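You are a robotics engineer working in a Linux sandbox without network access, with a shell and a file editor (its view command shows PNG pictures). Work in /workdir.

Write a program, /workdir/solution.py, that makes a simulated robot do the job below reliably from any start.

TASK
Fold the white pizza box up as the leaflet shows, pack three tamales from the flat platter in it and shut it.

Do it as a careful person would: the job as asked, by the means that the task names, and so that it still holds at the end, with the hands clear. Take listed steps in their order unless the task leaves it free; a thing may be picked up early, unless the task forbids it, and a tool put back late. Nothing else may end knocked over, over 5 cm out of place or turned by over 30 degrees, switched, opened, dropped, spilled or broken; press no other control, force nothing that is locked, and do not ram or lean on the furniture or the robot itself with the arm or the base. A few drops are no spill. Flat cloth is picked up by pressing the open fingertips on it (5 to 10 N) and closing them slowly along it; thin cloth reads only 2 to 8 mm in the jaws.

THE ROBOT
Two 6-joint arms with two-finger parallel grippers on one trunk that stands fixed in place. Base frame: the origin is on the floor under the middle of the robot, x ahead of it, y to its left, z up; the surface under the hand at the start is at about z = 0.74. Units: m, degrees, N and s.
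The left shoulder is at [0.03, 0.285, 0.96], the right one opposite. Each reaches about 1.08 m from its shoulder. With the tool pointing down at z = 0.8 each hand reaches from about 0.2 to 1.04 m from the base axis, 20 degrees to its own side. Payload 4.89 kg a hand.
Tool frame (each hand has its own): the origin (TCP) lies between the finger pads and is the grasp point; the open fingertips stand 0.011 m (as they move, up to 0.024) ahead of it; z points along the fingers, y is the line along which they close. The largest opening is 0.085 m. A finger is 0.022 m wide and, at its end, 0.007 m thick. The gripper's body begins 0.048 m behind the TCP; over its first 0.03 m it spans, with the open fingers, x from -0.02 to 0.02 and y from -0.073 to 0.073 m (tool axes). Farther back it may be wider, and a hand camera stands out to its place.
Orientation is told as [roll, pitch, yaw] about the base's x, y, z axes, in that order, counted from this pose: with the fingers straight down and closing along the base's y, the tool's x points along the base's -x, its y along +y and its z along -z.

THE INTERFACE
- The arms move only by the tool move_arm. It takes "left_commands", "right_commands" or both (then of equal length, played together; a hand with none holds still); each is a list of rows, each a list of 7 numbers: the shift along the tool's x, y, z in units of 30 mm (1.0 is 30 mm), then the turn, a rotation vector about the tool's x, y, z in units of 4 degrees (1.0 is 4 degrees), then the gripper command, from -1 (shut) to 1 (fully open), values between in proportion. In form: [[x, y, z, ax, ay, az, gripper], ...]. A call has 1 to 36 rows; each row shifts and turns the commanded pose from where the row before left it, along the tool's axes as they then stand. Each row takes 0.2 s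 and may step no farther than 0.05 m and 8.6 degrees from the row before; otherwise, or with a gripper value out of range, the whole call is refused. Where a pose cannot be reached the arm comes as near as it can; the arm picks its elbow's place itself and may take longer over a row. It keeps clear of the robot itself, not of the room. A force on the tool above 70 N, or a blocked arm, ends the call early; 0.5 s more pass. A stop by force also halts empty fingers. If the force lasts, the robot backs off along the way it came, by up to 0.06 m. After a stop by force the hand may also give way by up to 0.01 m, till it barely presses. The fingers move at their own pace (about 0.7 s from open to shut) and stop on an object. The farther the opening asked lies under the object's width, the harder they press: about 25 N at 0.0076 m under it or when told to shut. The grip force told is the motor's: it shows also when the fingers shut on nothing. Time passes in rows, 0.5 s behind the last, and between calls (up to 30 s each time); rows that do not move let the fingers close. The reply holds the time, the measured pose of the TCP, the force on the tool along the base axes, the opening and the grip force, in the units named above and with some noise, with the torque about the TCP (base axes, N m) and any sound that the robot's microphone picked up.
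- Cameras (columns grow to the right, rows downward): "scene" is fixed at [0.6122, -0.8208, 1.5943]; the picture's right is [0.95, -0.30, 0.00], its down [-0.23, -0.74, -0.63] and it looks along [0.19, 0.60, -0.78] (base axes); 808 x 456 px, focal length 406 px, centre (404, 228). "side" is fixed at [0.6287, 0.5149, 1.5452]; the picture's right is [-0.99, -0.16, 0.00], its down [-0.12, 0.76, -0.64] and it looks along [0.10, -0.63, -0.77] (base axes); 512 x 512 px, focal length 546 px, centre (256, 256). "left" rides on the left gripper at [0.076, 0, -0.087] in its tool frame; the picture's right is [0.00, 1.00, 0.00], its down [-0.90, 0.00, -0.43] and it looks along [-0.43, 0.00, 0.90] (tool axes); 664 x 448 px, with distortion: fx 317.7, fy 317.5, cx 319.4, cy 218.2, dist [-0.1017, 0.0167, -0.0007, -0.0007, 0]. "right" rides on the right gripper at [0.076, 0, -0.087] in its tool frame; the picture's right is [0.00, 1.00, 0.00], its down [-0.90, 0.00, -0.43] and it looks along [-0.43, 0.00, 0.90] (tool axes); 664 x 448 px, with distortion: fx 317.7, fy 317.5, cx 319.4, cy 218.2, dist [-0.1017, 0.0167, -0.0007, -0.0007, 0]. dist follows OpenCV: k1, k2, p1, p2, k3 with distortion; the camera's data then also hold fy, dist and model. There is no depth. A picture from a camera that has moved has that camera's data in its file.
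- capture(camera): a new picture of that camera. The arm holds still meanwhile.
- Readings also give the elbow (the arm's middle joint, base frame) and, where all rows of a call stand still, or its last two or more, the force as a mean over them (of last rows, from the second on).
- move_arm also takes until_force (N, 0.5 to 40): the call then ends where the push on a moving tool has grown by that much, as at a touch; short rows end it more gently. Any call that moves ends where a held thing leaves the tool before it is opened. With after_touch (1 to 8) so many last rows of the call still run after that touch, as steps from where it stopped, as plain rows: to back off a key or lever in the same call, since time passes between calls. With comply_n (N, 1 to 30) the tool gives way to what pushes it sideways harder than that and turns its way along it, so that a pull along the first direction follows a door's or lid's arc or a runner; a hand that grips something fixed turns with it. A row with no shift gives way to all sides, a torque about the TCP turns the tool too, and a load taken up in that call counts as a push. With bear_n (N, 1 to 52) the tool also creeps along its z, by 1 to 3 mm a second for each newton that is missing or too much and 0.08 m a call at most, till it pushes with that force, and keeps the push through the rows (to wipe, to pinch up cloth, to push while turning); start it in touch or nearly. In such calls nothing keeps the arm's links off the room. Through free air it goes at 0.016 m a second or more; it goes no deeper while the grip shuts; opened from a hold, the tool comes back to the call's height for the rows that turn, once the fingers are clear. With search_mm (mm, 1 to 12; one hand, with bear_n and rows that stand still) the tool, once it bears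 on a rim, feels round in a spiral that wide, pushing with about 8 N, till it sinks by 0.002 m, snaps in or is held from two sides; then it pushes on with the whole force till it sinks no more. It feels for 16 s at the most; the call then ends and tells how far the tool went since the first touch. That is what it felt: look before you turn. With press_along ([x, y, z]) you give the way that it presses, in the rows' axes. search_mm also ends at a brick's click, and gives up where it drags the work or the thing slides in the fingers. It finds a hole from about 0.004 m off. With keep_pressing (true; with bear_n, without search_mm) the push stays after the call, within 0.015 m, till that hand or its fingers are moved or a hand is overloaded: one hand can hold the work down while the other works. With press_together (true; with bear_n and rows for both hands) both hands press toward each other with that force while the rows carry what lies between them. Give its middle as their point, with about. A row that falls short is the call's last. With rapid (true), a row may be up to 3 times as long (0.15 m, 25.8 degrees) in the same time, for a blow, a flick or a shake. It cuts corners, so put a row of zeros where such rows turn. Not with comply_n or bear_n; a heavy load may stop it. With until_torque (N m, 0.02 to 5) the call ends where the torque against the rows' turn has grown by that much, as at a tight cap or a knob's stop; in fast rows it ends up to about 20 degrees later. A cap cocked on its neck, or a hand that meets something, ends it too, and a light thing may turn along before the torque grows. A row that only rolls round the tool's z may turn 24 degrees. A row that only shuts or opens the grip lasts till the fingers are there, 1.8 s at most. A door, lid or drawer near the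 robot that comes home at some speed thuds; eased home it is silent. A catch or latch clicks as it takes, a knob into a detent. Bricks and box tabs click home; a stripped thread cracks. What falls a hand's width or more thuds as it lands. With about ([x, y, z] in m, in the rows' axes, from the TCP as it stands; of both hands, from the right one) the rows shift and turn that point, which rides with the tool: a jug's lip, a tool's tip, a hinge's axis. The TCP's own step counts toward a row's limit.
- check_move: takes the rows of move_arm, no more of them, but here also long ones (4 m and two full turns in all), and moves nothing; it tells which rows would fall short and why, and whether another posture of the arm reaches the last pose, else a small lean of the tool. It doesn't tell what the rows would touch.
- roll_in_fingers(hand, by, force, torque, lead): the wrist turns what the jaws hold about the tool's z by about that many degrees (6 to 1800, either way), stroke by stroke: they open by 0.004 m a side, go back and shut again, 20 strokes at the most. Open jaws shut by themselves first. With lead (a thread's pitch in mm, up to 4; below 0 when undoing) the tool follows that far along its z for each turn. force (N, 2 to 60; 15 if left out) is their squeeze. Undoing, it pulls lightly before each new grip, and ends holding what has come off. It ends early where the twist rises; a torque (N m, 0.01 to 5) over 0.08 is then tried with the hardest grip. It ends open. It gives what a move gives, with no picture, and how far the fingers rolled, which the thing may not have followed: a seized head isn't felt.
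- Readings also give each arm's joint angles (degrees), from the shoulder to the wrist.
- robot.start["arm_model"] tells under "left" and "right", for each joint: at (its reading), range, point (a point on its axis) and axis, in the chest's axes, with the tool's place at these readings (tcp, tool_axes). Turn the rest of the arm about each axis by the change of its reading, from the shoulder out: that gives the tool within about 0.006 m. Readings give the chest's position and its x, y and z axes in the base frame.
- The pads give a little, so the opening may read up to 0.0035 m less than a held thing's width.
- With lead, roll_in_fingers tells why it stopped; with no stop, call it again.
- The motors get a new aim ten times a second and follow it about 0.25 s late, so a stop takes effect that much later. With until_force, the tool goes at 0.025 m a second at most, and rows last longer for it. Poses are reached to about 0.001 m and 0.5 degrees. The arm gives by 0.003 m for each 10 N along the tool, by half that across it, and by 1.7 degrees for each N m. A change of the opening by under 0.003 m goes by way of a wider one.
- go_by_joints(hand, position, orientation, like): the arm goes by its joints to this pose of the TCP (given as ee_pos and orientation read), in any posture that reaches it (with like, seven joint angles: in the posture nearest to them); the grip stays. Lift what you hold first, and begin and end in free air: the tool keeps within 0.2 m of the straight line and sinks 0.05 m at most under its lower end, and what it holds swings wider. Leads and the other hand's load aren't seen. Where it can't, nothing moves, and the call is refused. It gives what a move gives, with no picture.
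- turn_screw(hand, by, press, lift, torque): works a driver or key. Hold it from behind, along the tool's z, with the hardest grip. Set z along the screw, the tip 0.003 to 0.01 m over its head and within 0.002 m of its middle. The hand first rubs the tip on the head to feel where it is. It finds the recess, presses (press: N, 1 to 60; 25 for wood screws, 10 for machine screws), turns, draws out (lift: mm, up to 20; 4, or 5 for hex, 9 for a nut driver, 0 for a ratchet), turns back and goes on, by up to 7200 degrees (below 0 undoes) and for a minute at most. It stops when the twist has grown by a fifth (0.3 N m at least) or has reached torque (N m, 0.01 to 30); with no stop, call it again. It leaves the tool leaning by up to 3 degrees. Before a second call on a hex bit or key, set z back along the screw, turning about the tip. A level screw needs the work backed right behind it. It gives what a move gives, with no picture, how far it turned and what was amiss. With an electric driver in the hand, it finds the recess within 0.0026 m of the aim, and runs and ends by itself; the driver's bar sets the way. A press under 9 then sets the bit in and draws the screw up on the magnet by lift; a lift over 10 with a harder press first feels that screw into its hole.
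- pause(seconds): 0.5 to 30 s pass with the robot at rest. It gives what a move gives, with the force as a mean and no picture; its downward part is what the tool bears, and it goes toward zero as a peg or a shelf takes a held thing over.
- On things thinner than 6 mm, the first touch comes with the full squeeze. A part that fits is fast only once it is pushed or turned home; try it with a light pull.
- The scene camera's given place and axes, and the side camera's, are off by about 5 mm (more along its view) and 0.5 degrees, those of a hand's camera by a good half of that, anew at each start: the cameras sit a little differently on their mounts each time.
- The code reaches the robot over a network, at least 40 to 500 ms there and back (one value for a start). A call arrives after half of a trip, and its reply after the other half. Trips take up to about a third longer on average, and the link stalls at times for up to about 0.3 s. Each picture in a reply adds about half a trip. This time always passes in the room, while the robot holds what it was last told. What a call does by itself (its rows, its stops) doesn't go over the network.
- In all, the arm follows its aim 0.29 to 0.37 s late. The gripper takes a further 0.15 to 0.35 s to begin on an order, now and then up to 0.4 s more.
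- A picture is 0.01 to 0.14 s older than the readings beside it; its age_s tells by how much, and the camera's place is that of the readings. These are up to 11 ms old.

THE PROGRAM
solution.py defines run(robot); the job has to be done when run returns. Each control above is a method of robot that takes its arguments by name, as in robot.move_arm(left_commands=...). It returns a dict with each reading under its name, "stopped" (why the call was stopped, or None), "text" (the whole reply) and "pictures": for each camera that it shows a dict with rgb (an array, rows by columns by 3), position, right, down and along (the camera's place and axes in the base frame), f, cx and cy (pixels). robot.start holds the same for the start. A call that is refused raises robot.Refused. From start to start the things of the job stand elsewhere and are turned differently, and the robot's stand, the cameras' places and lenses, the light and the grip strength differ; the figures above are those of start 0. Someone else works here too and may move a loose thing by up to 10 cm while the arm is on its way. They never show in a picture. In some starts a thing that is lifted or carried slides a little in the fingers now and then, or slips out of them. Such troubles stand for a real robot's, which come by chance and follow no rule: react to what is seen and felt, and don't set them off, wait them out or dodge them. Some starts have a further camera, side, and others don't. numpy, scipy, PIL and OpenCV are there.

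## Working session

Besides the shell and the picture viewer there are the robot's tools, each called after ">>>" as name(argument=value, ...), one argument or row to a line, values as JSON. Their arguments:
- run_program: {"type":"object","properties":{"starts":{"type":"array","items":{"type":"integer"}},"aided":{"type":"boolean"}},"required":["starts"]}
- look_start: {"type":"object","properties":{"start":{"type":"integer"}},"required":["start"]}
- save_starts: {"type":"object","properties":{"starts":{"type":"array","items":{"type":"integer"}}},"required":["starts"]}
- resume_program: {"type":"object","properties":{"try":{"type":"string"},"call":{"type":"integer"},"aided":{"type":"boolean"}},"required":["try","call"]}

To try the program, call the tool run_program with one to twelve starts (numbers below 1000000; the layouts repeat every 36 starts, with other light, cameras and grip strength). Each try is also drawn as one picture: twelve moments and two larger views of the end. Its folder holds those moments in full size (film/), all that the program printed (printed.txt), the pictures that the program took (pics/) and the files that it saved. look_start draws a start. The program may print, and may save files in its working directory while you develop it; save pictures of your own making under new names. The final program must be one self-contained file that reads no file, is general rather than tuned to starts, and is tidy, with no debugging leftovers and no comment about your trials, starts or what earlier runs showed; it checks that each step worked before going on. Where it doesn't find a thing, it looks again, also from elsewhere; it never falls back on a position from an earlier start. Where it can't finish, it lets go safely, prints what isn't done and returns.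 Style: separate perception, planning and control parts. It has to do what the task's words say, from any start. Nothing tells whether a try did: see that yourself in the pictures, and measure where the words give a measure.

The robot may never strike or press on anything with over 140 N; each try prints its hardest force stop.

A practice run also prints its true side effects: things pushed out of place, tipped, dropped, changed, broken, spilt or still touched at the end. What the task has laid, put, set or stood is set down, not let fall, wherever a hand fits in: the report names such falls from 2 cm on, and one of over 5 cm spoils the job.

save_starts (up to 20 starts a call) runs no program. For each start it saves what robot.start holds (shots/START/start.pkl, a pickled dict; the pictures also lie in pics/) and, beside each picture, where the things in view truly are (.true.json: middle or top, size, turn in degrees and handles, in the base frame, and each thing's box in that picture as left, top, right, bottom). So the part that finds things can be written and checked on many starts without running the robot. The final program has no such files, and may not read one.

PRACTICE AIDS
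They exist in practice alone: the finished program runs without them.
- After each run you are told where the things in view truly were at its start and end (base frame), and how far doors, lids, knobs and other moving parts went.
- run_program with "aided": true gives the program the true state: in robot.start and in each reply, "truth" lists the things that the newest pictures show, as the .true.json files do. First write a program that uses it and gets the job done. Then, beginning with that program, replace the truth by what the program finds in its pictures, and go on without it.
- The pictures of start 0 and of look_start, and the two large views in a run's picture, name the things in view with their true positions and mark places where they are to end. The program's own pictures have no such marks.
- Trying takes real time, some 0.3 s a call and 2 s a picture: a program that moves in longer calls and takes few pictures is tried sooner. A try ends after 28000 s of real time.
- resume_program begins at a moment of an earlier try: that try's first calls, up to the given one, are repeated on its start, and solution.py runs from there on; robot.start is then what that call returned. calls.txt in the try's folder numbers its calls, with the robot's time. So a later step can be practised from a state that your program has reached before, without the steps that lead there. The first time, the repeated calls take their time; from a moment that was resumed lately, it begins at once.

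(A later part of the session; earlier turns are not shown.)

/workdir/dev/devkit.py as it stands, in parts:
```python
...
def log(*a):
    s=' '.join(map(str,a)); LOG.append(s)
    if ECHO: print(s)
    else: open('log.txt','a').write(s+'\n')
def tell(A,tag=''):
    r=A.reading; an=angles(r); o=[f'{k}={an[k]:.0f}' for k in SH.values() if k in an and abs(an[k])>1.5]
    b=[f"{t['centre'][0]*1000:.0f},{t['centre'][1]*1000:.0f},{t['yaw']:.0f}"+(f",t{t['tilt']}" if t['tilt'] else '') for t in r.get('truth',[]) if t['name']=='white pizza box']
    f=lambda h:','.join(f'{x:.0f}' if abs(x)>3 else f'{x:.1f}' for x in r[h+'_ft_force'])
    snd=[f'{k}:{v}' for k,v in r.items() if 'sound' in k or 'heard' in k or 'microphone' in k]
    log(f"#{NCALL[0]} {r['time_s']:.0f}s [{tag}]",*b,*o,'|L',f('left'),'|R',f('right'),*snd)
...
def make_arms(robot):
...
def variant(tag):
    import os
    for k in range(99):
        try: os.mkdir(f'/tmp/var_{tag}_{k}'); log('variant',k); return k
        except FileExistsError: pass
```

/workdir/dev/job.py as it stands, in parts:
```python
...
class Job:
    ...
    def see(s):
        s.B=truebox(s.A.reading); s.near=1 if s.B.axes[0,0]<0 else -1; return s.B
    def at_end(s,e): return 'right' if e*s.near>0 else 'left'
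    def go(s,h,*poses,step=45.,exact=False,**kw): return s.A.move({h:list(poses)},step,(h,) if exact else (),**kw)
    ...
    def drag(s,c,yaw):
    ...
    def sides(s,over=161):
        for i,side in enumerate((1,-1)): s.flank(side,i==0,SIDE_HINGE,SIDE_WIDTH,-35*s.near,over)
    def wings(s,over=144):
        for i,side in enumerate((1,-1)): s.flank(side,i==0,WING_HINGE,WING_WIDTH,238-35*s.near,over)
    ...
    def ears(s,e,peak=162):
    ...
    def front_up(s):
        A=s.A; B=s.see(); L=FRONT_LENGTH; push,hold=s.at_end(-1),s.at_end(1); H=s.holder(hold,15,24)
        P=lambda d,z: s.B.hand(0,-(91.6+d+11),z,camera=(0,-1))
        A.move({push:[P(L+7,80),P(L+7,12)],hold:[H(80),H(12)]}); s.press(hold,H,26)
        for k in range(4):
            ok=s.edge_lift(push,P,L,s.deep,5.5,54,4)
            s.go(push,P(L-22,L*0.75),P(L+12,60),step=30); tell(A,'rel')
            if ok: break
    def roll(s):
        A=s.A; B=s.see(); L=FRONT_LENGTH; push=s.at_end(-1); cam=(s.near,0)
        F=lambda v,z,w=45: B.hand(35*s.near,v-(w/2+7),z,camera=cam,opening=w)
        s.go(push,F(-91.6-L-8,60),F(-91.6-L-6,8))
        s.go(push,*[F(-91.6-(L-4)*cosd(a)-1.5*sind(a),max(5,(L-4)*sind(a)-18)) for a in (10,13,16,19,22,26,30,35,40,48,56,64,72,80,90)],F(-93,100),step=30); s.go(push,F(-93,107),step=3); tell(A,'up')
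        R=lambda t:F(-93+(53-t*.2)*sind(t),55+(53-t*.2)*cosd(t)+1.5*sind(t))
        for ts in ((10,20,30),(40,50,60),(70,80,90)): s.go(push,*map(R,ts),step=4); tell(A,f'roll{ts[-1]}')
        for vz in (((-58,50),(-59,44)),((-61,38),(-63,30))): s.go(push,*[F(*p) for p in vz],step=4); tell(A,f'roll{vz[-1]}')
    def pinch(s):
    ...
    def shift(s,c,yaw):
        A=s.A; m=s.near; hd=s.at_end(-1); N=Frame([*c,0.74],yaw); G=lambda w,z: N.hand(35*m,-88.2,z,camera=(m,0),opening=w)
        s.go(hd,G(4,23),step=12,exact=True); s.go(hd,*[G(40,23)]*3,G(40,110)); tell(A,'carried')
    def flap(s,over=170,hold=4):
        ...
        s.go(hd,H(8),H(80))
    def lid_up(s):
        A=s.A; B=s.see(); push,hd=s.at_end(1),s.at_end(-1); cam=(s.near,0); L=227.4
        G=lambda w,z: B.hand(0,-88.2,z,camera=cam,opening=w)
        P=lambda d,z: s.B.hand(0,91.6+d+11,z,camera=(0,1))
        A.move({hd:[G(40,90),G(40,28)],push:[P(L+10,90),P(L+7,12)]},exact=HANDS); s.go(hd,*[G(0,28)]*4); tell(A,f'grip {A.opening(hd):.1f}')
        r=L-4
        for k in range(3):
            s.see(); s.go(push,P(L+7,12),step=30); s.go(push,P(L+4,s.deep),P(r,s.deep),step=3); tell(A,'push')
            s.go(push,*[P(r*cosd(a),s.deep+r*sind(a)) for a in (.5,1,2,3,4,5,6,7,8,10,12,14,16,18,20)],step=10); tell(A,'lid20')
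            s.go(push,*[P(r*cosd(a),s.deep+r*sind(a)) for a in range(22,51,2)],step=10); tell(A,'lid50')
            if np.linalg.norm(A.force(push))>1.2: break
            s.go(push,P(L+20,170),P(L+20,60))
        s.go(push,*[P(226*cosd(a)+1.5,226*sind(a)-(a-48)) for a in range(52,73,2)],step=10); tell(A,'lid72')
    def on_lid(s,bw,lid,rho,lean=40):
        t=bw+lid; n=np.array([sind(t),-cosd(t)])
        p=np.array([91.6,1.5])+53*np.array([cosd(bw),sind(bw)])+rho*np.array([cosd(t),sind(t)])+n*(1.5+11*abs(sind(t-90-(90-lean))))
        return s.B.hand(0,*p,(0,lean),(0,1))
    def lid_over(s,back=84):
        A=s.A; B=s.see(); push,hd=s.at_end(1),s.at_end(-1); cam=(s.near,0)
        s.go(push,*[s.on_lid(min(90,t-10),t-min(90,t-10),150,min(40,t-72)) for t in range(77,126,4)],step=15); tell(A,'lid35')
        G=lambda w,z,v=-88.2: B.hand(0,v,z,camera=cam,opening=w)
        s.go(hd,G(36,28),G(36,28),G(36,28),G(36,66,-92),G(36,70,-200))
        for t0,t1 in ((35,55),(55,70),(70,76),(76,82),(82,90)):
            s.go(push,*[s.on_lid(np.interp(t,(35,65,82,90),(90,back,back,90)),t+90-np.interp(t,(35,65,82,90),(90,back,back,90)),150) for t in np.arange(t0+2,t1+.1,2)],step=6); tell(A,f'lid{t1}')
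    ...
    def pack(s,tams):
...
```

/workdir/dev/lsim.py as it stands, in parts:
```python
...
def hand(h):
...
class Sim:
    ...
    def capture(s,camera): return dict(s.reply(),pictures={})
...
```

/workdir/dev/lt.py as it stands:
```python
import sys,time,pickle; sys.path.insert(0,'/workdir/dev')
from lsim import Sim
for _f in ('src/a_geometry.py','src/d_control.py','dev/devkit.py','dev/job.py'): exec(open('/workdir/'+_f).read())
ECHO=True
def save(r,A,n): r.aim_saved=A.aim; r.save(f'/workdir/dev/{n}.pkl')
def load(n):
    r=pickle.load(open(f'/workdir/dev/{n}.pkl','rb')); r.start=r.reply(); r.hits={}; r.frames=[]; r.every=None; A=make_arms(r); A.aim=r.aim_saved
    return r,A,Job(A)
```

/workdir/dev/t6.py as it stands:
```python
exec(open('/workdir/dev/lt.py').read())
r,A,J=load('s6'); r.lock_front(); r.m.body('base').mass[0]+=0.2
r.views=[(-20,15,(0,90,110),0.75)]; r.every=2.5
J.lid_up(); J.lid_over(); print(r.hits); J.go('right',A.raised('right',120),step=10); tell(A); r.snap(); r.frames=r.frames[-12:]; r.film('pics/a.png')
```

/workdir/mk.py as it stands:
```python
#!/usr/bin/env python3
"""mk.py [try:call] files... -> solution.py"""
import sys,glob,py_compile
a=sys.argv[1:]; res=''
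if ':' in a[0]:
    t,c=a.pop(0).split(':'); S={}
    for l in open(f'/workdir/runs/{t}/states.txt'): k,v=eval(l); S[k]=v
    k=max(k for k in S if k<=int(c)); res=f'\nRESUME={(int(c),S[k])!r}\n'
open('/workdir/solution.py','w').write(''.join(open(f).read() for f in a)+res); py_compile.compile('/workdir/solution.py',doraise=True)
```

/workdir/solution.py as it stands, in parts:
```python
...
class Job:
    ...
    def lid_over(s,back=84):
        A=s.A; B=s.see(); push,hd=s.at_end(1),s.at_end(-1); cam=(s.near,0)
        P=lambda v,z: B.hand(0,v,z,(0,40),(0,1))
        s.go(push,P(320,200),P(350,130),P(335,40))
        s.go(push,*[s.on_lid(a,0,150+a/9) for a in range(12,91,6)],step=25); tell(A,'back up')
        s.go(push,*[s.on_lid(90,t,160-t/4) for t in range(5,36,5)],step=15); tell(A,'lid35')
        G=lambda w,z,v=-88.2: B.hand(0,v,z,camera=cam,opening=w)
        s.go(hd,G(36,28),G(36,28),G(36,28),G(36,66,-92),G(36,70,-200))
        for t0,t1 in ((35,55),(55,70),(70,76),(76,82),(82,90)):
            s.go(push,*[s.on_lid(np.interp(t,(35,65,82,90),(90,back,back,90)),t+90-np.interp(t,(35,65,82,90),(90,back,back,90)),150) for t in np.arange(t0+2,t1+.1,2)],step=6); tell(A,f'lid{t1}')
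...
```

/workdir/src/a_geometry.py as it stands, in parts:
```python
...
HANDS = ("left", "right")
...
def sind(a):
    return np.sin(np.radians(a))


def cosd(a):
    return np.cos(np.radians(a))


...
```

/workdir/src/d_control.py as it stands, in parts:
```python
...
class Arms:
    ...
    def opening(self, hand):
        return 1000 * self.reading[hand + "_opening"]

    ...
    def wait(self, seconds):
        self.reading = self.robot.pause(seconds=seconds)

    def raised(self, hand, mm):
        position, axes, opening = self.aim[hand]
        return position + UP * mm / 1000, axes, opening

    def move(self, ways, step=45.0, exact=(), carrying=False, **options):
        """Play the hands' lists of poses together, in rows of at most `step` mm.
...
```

View /workdir/pics/a.png

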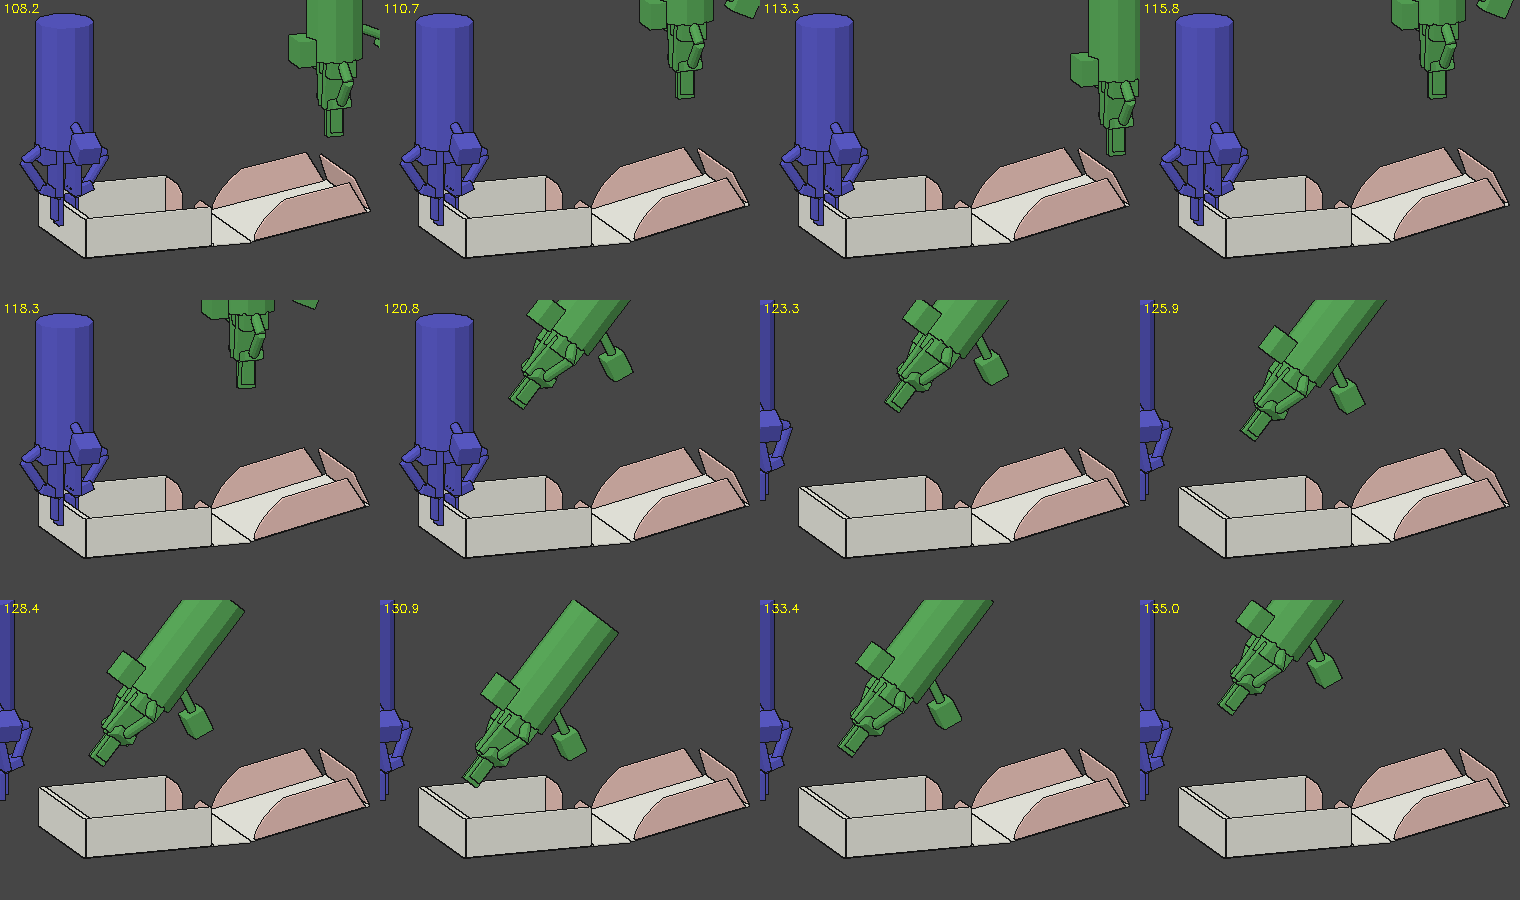

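```bash
cd /workdir && python - <<'E'
s=open('dev/job.py').read()
a=s.index("    def lid_up("); b=s.index("    def on_lid(")
s=s[:a]+'''    def lid_up(s):
        A=s.A; B=s.see(); push,hd=s.at_end(1),s.at_end(-1); m=s.near
        G=lambda w,z: B.hand(-30*m,-88.2,z,camera=(m,0),opening=w)
        def C(t,w,back=0):
            d=np.array([cosd(t),sind(t)]); a=45-t
            p=np.array([91.6,1.5])+d*(148+min(1.5,t/6))+np.array([-d[1],d[0]])*24+back*np.array([sind(a),cosd(a)])
            return B.hand(82*m,*p,(0,a),(0,1),w)
        A.move({hd:[G(40,90),G(40,28)],push:[C(0,40,90),C(0,40)]},exact=HANDS); A.move({hd:[G(0,28)]*4,push:[C(0,0)]*4}); tell(A,f'grip {A.opening(push):.1f}')
        s.go(push,*[C(t,0) for t in range(4,73,4)],step=12); tell(A,'lifted')
        s.go(push,*[C(t,0) for t in range(66,33,-6)],*[C(34,40)]*4,C(34,40,70),step=30); tell(A,'rel')
'''+s[b:]
a=s.index("        s.go(push,*[s.on_lid(min(90,t-10)"); b=s.index("        G=lambda w,z,v=-88.2")
s=s[:a]+'''        P=lambda v,z: B.hand(0,v,z,(0,40),(0,1))
        s.go(push,P(300,230),P(360,140),P(335,30))
        s.go(push,*[s.on_lid(a,0,150+a/9) for a in range(12,91,6)],step=25); tell(A,'back up')
        s.go(push,*[s.on_lid(90,t,160-t/4) for t in range(5,36,5)],step=15); tell(A,'lid35')
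'''+s[b:]
s=s.replace("G=lambda w,z,v=-88.2: B.hand(0,v,z,","G=lambda w,z,v=-88.2: B.hand(-30*s.near,v,z,")
open('dev/job.py','w').write(s)
E
python dev/t6.py | sed -E 's/(RS|LS|RF|LF|FW|WT|IW)=90 //g' | cut -c1-150
```

```text
#2 76s [grip 2.9] 700,-121,-179 RB=90 LB=90 RW=90 LW=89 FL=102 |L -0.3,-0.8,-1.4 |R 0.6,0.8,-0.5
#3 80s [lifted] 700,-120,-180,t1 RB=90 LB=90 FW=91 BW=65 LID=8 RW=90 LW=89 FL=101 |L -0.2,1.9,-1.7 |R 0.3,-1.5,-0.9
#4 83s [rel] 700,-120,-179 RB=90 LB=90 BW=24 RW=89 LW=89 FL=100 |L -0.9,0.1,-1.0 |R 0.0,0.0,0.0
#6 90s [back up] 700,-120,-179 RB=90 LB=90 BW=82 LID=9 RW=88 LW=89 FL=100 |L 1.1,0.3,-2.0 |R -0.5,-1.7,-1.1
#7 92s [lid35] 700,-120,-179 RB=90 LB=90 BW=91 LID=34 RW=87 LW=89 FL=100 |L -1.1,0.8,-2.5 |R 0.3,-0.5,1.4
#9 96s [lid55] 700,-120,-179 RB=90 LB=90 BW=91 LID=53 RW=88 LW=89 FL=100 |L 0.0,0.0,0.0 |R -0.6,-0.1,1.5
#10 98s [lid70] 700,-120,-179 RB=90 LB=90 BW=91 LID=67 RW=88 LW=89 FL=100 |L 0.0,0.0,0.0 |R -0.6,0.2,1.4
#11 100s [lid76] 700,-120,-179 RB=90 LB=90 BW=91 LID=75 RW=88 LW=89 FL=100 |L 0.0,0.0,0.0 |R -0.6,0.3,1.3
#12 101s [lid82] 701,-120,-179 RB=90 LB=90 BW=91 LID=80 RW=88 LW=89 FL=100 |L 0.0,0.0,0.0 |R -0.5,-0.9,1.0
#13 102s [lid90] 701,-119,-179 RB=90 LB=90 BW=91 LID=89 RW=88 LW=89 FL=100 |L 0.0,0.0,0.0 |R 0.1,-0.8,1.1
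{}
#14 105s [] 701,-119,-179 RB=90 LB=90 BW=56 LID=51 RW=88 LW=89 FL=99 |L 0.0,0.0,0.0 |R 0.0,0.0,0.0
```

```bash
cd /workdir && cat > dev/e13.py <<'E'
def run(robot):
    A=make_arms(robot); J=Job(A); k=variant('c')%4; wing,flap,J.deep=((155,172,-1.5),(145,172,-2.5),(155,165,-2.5),(148,172,-1.5))[k]
    try:
        J.drag((0.66,-0.195),178); J.sides(); J.ears(1,168); J.ears(-1); J.front_up(); J.roll(); J.pinch()
        J.shift((0.675,-0.115),180); J.wings(wing); J.flap(flap)
        if k%2:
            J.go('right',J.B.hand(0,350,150,(0,10),camera=(0,1)))
            J.pack([((0.725,0.111),137),((0.78,0.162),131),((0.835,0.214),136)])
        J.lid_up(); J.lid_over()
        for r in (150,150): J.go('right',A.raised('right',-3),step=2); tell(A,'press')
        A.robot.capture(camera='scene'); A.robot.capture(camera='left')
        for d in (8,10,20,80): J.go('right',A.raised('right',d),step=10); tell(A,'off')
        A.wait(3); tell(A)
    except Trouble as e: tell(A,'TROUBLE'); log(e)
E
./mk.py src/a_geometry.py src/d_control.py dev/devkit.py dev/job.py dev/e13.py
```

```text
(no output)
```

>>> run_program(
  starts=[0,36,72,108],
  aided=true,
)

```text
start 0: the program ran to its end; ended at 374 s after 151 calls; force stops 1, the hardest at 72 N; side effects: tamale platter was pushed out of place; tamale box lid is still touched; tamale box flap is still touched; picture: runs/026_start0/film.png
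truly, at the start (base frame, m): white pizza box middle [0.751, -0.257, 0.741], turned -171.0 degrees; tamale middle [0.725, 0.111, 0.759], turned 137.0 degrees; white pizza box inside top [0.751, -0.258, 0.743], turned -171.0 degrees; tamale middle [0.835, 0.214, 0.759], turned 136.0 degrees; tamale middle [0.78, 0.162, 0.759], turned 131.0 degrees; white pizza box right side middle [0.639, -0.274, 0.741], turned to 0.0 degrees (shut 90.0, open 0.0); white pizza box right back ear middle [0.657, -0.39, 0.741], turned to 0.0 degrees (shut 90.0, open 0.0); white pizza box right front ear middle [0.621, -0.158, 0.741], turned to -0.0 degrees (shut 90.0, open 0.0); flat platter middle [0.78, 0.162, 0.744], turned 133.0 degrees; white pizza box back wall middle [0.769, -0.373, 0.741], turned to -0.0 degrees (shut 90.0, open 0.0); white pizza box front wall middle [0.733, -0.14, 0.741], turned to -0.0 degrees (shut 90.0, open 0.0); white pizza box right lid wing middle [0.685, -0.504, 0.741], turned to 0.0 degrees (shut 90.0, open 0.0); white pizza box wall top middle [0.728, -0.11, 0.741], turned to -0.0 degrees (shut 90.0, open 0.0); white pizza box inner wall middle [0.724, -0.081, 0.741], turned to -0.0 degrees (shut 90.0, open 0.0); white pizza box lid middle [0.786, -0.485, 0.741], turned to 0.0 degrees (shut 90.0, open 0.0); white pizza box left side middle [0.863, -0.239, 0.741], turned to 0.0 degrees (shut 90.0, open 0.0)
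truly, at the end (base frame, m): white pizza box middle [0.684, -0.003, 0.741], turned 174.0 degrees; tamale middle [0.689, 0.038, 0.754], turned 175.0 degrees; white pizza box inside top [0.684, -0.005, 0.743], turned 174.0 degrees; tamale middle [0.683, -0.015, 0.754], turned 175.0 degrees; tamale middle [0.681, -0.067, 0.754], turned 174.0 degrees; white pizza box lid middle [0.68, -0.046, 0.867], turned to 33.1 degrees (shut 90.0, open 0.0); white pizza box wall top middle [0.693, 0.085, 0.795], turned to 85.4 degrees (shut 90.0, open 0.0); white pizza box front wall middle [0.693, 0.088, 0.768], turned to 89.5 degrees (shut 90.0, open 0.0); white pizza box inner wall middle [0.692, 0.081, 0.769], turned to 93.8 degrees (shut 90.0, open 0.0); white pizza box left front ear middle [0.75, 0.079, 0.769], turned to 89.6 degrees (shut 90.0, open 0.0); white pizza box left lid wing middle [0.766, -0.035, 0.858], turned to 83.1 degrees (shut 90.0, open 0.0); white pizza box back wall middle [0.675, -0.094, 0.768], turned to 90.4 degrees (shut 90.0, open 0.0); white pizza box right front ear middle [0.635, 0.09, 0.769], turned to 89.9 degrees (shut 90.0, open 0.0); white pizza box left back ear middle [0.733, -0.096, 0.769], turned to 90.0 degrees (shut 90.0, open 0.0); white pizza box right lid wing middle [0.596, -0.019, 0.858], turned to 78.0 degrees (shut 90.0, open 0.0); white pizza box lid flap middle [0.686, 0.013, 0.92], turned to 114.2 degrees (shut 90.0, open 0.0)
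truly, parts that move: white pizza box right side turns from 90 (shut) to 0 (open) degrees: 0 at the start, 0 to 154.9 on the way, 90 at the end; white pizza box right back ear turns from 90 (shut) to 0 (open) degrees: 0 at the start, -58.6 to 169.6 on the way, 90.2 at the end; white pizza box right front ear turns from 90 (shut) to 0 (open) degrees: -0 at the start, -58.7 to 163.7 on the way, 89.9 at the end; white pizza box back wall turns from 90 (shut) to 0 (open) degrees: -0 at the start, -0.9 to 90.7 on the way, 90.4 at the end; white pizza box front wall turns from 90 (shut) to 0 (open) degrees: -0 at the start, -0.1 to 92.3 on the way, 89.5 at the end; white pizza box right lid wing turns from 90 (shut) to 0 (open) degrees: 0 at the start, 0 to 144.7 on the way, 78 at the end; white pizza box wall top turns from 90 (shut) to 0 (open) degrees: -0 at the start, -0 to 97.4 on the way, 85.4 at the end; white pizza box inner wall turns from 90 (shut) to 0 (open) degrees: -0 at the start, -0 to 109.2 on the way, 93.8 at the end

start 36: the program ran to its end; ended at 402 s after 144 calls; force stops 0; side effects: none; picture: runs/026_start36/film.png
truly, at the start (base frame, m): white pizza box middle [0.751, -0.257, 0.741], turned -171.0 degrees; tamale middle [0.725, 0.111, 0.759], turned 137.0 degrees; white pizza box inside top [0.751, -0.258, 0.743], turned -171.0 degrees; tamale middle [0.835, 0.214, 0.759], turned 136.0 degrees; tamale middle [0.78, 0.162, 0.759], turned 131.0 degrees; white pizza box right front ear middle [0.621, -0.158, 0.741], turned to -0.0 degrees (shut 90.0, open 0.0); white pizza box right side middle [0.639, -0.274, 0.741], turned to 0.0 degrees (shut 90.0, open 0.0); white pizza box front wall middle [0.733, -0.14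, 0.741], turned to -0.0 degrees (shut 90.0, open 0.0); white pizza box wall top middle [0.728, -0.11, 0.741], turned to -0.0 degrees (shut 90.0, open 0.0); white pizza box inner wall middle [0.724, -0.081, 0.741], turned to -0.0 degrees (shut 90.0, open 0.0); white pizza box right back ear middle [0.657, -0.39, 0.741], turned to 0.0 degrees (shut 90.0, open 0.0); flat platter middle [0.78, 0.162, 0.744], turned 133.0 degrees; white pizza box back wall middle [0.769, -0.373, 0.741], turned to -0.0 degrees (shut 90.0, open 0.0); white pizza box left front ear middle [0.845, -0.123, 0.741], turned to -0.0 degrees (shut 90.0, open 0.0); white pizza box left side middle [0.863, -0.239, 0.741], turned to 0.0 degrees (shut 90.0, open 0.0); white pizza box right lid wing middle [0.685, -0.504, 0.741], turned to 0.0 degrees (shut 90.0, open 0.0)
truly, at the end (base frame, m): white pizza box middle [0.664, -0.092, 0.741], turned 168.0 degrees; tamale middle [0.725, 0.112, 0.759], turned 137.0 degrees; white pizza box inside top [0.663, -0.093, 0.743], turned 168.0 degrees; tamale middle [0.835, 0.214, 0.759], turned 136.0 degrees; tamale middle [0.78, 0.163, 0.759], turned 131.0 degrees; white pizza box lid flap middle [0.673, -0.047, 0.888], turned to 95.6 degrees (shut 90.0, open 0.0); white pizza box inner wall middle [0.698, 0.077, 0.771], turned to 1.3 degrees (shut 90.0, open 0.0); white pizza box wall top middle [0.693, 0.051, 0.758], turned to 8.3 degrees (shut 90.0, open 0.0); white pizza box lid middle [0.657, -0.124, 0.85], turned to 57.7 degrees (shut 90.0, open 0.0); white pizza box front wall middle [0.687, 0.023, 0.749], turned to 16.4 degrees (shut 90.0, open 0.0); white pizza box left front ear middle [0.739, -0.016, 0.769], turned to 87.6 degrees (shut 90.0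, open 0.0); white pizza box left lid wing middle [0.741, -0.125, 0.837], turned to 88.8 degrees (shut 90.0, open 0.0); white pizza box right front ear middle [0.625, 0.01, 0.769], turned to 83.1 degrees (shut 90.0, open 0.0); white pizza box right lid wing middle [0.579, -0.092, 0.837], turned to 87.1 degrees (shut 90.0, open 0.0); flat platter middle [0.78, 0.163, 0.744], turned 133.0 degrees; white pizza box left side middle [0.75, -0.109, 0.768], turned to 87.1 degrees (shut 90.0, open 0.0)
truly, parts that move: white pizza box right front ear turns from 90 (shut) to 0 (open) degrees: -0 at the start, -48.4 to 161.7 on the way, 83.1 at the end; white pizza box right side turns from 90 (shut) to 0 (open) degrees: 0 at the start, 0 to 151.9 on the way, 88.1 at the end; white pizza box front wall turns from 90 (shut) to 0 (open) degrees: -0 at the start, -0.1 to 35 on the way, 16.4 at the end; white pizza box wall top turns from 90 (shut) to 0 (open) degrees: -0 at the start, -0 to 22.7 on the way, 8.3 at the end; white pizza box inner wall turns from 90 (shut) to 0 (open) degrees: -0 at the start, -0.4 to 13.7 on the way, 1.3 at the end; white pizza box right back ear turns from 90 (shut) to 0 (open) degrees: 0 at the start, -48.4 to 168.9 on the way, 91 at the end; white pizza box back wall turns from 90 (shut) to 0 (open) degrees: -0 at the start, -0.3 to 91.1 on the way, 91 at the end; white pizza box left front ear turns from 90 (shut) to 0 (open) degrees: -0 at the start, -27.9 to 159 on the way, 87.6 at the end

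start 72: the program ran to its end; ended at 344 s after 144 calls; force stops 0; side effects: tamale box lid is still touched; picture: runs/026_start72/film.png
truly, at the start (base frame, m): white pizza box middle [0.751, -0.257, 0.741], turned -171.0 degrees; tamale middle [0.725, 0.111, 0.759], turned 137.0 degrees; white pizza box inside top [0.751, -0.258, 0.743], turned -171.0 degrees; tamale middle [0.835, 0.214, 0.759], turned 136.0 degrees; tamale middle [0.78, 0.162, 0.759], turned 131.0 degrees; white pizza box right front ear middle [0.621, -0.158, 0.741], turned to -0.0 degrees (shut 90.0, open 0.0); white pizza box right side middle [0.639, -0.274, 0.741], turned to 0.0 degrees (shut 90.0, open 0.0); white pizza box front wall middle [0.733, -0.14, 0.741], turned to -0.0 degrees (shut 90.0, open 0.0); white pizza box wall top middle [0.728, -0.11, 0.741], turned to -0.0 degrees (shut 90.0, open 0.0); flat platter middle [0.78, 0.162, 0.744], turned 133.0 degrees; white pizza box inner wall middle [0.724, -0.081, 0.741], turned to -0.0 degrees (shut 90.0, open 0.0); white pizza box right back ear middle [0.657, -0.39, 0.741], turned to 0.0 degrees (shut 90.0, open 0.0); white pizza box back wall middle [0.769, -0.373, 0.741], turned to -0.0 degrees (shut 90.0, open 0.0); white pizza box left front ear middle [0.845, -0.123, 0.741], turned to -0.0 degrees (shut 90.0, open 0.0); white pizza box left side middle [0.863, -0.239, 0.741], turned to 0.0 degrees (shut 90.0, open 0.0); white pizza box left back ear middle [0.881, -0.355, 0.741], turned to 0.0 degrees (shut 90.0, open 0.0)
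truly, at the end (base frame, m): white pizza box middle [0.669, -0.061, 0.741], turned 168.0 degrees; tamale middle [0.725, 0.112, 0.759], turned 138.0 degrees; white pizza box inside top [0.668, -0.063, 0.743], turned 168.0 degrees; tamale middle [0.835, 0.214, 0.759], turned 136.0 degrees; tamale middle [0.78, 0.162, 0.759], turned 131.0 degrees; white pizza box lid flap middle [0.674, -0.036, 0.905], turned to 97.7 degrees (shut 90.0, open 0.0); white pizza box inner wall middle [0.702, 0.1, 0.787], turned to 0.5 degrees (shut 90.0, open 0.0); white pizza box wall top middle [0.697, 0.077, 0.769], turned to 7.3 degrees (shut 90.0, open 0.0); white pizza box lid middle [0.659, -0.106, 0.858], turned to 55.2 degrees (shut 90.0, open 0.0); white pizza box front wall middle [0.692, 0.052, 0.754], turned to 29.0 degrees (shut 90.0, open 0.0); white pizza box left front ear middle [0.745, 0.015, 0.77], turned to 86.2 degrees (shut 90.0, open 0.0); white pizza box right front ear middle [0.63, 0.04, 0.769], turned to 84.1 degrees (shut 90.0, open 0.0); white pizza box left lid wing middle [0.744, -0.105, 0.846], turned to 88.2 degrees (shut 90.0, open 0.0); white pizza box right lid wing middle [0.582, -0.072, 0.846], turned to 88.9 degrees (shut 90.0, open 0.0); flat platter middle [0.78, 0.162, 0.744], turned 133.0 degrees; white pizza box left side middle [0.755, -0.079, 0.768], turned to 86.9 degrees (shut 90.0, open 0.0)
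truly, parts that move: white pizza box right front ear turns from 90 (shut) to 0 (open) degrees: -0 at the start, -49.8 to 157.7 on the way, 84.1 at the end; white pizza box right side turns from 90 (shut) to 0 (open) degrees: 0 at the start, 0 to 152.4 on the way, 82.6 at the end; white pizza box front wall turns from 90 (shut) to 0 (open) degrees: -0 at the start, -0.1 to 36.9 on the way, 29 at the end; white pizza box wall top turns from 90 (shut) to 0 (open) degrees: -0 at the start, -0 to 20.8 on the way, 7.3 at the end; white pizza box inner wall turns from 90 (shut) to 0 (open) degrees: -0 at the start, -0.5 to 12.6 on the way, 0.5 at the end; white pizza box right back ear turns from 90 (shut) to 0 (open) degrees: 0 at the start, -49.8 to 167.3 on the way, 89.1 at the end; white pizza box back wall turns from 90 (shut) to 0 (open) degrees: -0 at the start, -0.2 to 91.7 on the way, 85.8 at the end; white pizza box left front ear turns from 90 (shut) to 0 (open) degrees: -0 at the start, -27.9 to 158.8 on the way, 86.2 at the end

start 108: the program ran to its end; ended at 552 s after 207 calls; force stops 0; side effects: none; picture: runs/026_start108/film.png
truly, at the start (base frame, m): white pizza box middle [0.751, -0.257, 0.741], turned -171.0 degrees; tamale middle [0.725, 0.111, 0.759], turned 137.0 degrees; white pizza box inside top [0.751, -0.258, 0.743], turned -171.0 degrees; tamale middle [0.835, 0.214, 0.759], turned 136.0 degrees; tamale middle [0.78, 0.162, 0.759], turned 131.0 degrees; white pizza box right front ear middle [0.621, -0.158, 0.741], turned to -0.0 degrees (shut 90.0, open 0.0); white pizza box right side middle [0.639, -0.274, 0.741], turned to 0.0 degrees (shut 90.0, open 0.0); white pizza box right back ear middle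 [0.657, -0.39, 0.741], turned to 0.0 degrees (shut 90.0, open 0.0); white pizza box front wall middle [0.733, -0.14, 0.741], turned to -0.0 degrees (shut 90.0, open 0.0); white pizza box wall top middle [0.728, -0.11, 0.741], turned to -0.0 degrees (shut 90.0, open 0.0); white pizza box inner wall middle [0.724, -0.081, 0.741], turned to -0.0 degrees (shut 90.0, open 0.0); white pizza box back wall middle [0.769, -0.373, 0.741], turned to -0.0 degrees (shut 90.0, open 0.0); flat platter middle [0.78, 0.162, 0.744], turned 133.0 degrees; white pizza box left front ear middle [0.845, -0.123, 0.741], turned to -0.0 degrees (shut 90.0, open 0.0); white pizza box left side middle [0.863, -0.239, 0.741], turned to 0.0 degrees (shut 90.0, open 0.0); white pizza box right lid wing middle [0.685, -0.504, 0.741], turned to 0.0 degrees (shut 90.0, open 0.0)
truly, at the end (base frame, m): white pizza box middle [0.678, -0.115, 0.741], turned -176.0 degrees; tamale middle [0.674, -0.07, 0.754], turned -176.0 degrees; white pizza box inside top [0.678, -0.116, 0.743], turned -176.0 degrees; tamale middle [0.68, -0.118, 0.754], turned -176.0 degrees; tamale middle [0.68, -0.175, 0.754], turned -177.0 degrees; white pizza box inner wall middle [0.669, 0.014, 0.799], turned to 56.1 degrees (shut 90.0, open 0.0); white pizza box wall top middle [0.669, 0.024, 0.772], turned to 28.1 degrees (shut 90.0, open 0.0); white pizza box front wall middle [0.67, -0.001, 0.755], turned to 31.5 degrees (shut 90.0, open 0.0); white pizza box left front ear middle [0.731, -0.021, 0.77], turned to 86.2 degrees (shut 90.0, open 0.0); flat platter middle [0.78, 0.162, 0.744], turned 133.0 degrees; white pizza box right front ear middle [0.614, -0.029, 0.769], turned to 87.1 degrees (shut 90.0, open 0.0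); white pizza box right side middle [0.59, -0.12, 0.768], turned to 87.8 degrees (shut 90.0, open 0.0); white pizza box left side middle [0.766, -0.109, 0.768], turned to 85.0 degrees (shut 90.0, open 0.0); white pizza box right back ear middle [0.625, -0.206, 0.769], turned to 90.6 degrees (shut 90.0, open 0.0); white pizza box left back ear middle [0.743, -0.201, 0.77], turned to 86.1 degrees (shut 90.0, open 0.0); white pizza box back wall middle [0.685, -0.232, 0.747], turned to 11.9 degrees (shut 90.0, open 0.0)
truly, parts that move: white pizza box right front ear turns from 90 (shut) to 0 (open) degrees: -0 at the start, -46.7 to 161.4 on the way, 87.1 at the end; white pizza box right side turns from 90 (shut) to 0 (open) degrees: 0 at the start, 0 to 151.5 on the way, 87.8 at the end; white pizza box right back ear turns from 90 (shut) to 0 (open) degrees: 0 at the start, -46.6 to 170.1 on the way, 90.6 at the end; white pizza box front wall turns from 90 (shut) to 0 (open) degrees: -0 at the start, -0.1 to 91.5 on the way, 31.5 at the end; white pizza box wall top turns from 90 (shut) to 0 (open) degrees: -0 at the start, -0 to 63.6 on the way, 28.1 at the end; white pizza box inner wall turns from 90 (shut) to 0 (open) degrees: -0 at the start, -0 to 121.9 on the way, 56.1 at the end; white pizza box back wall turns from 90 (shut) to 0 (open) degrees: -0 at the start, -1.4 to 11.9 on the way, 11.9 at the end; white pizza box left front ear turns from 90 (shut) to 0 (open) degrees: -0 at the start, -27.9 to 159.6 on the way, 86.2 at the end
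```

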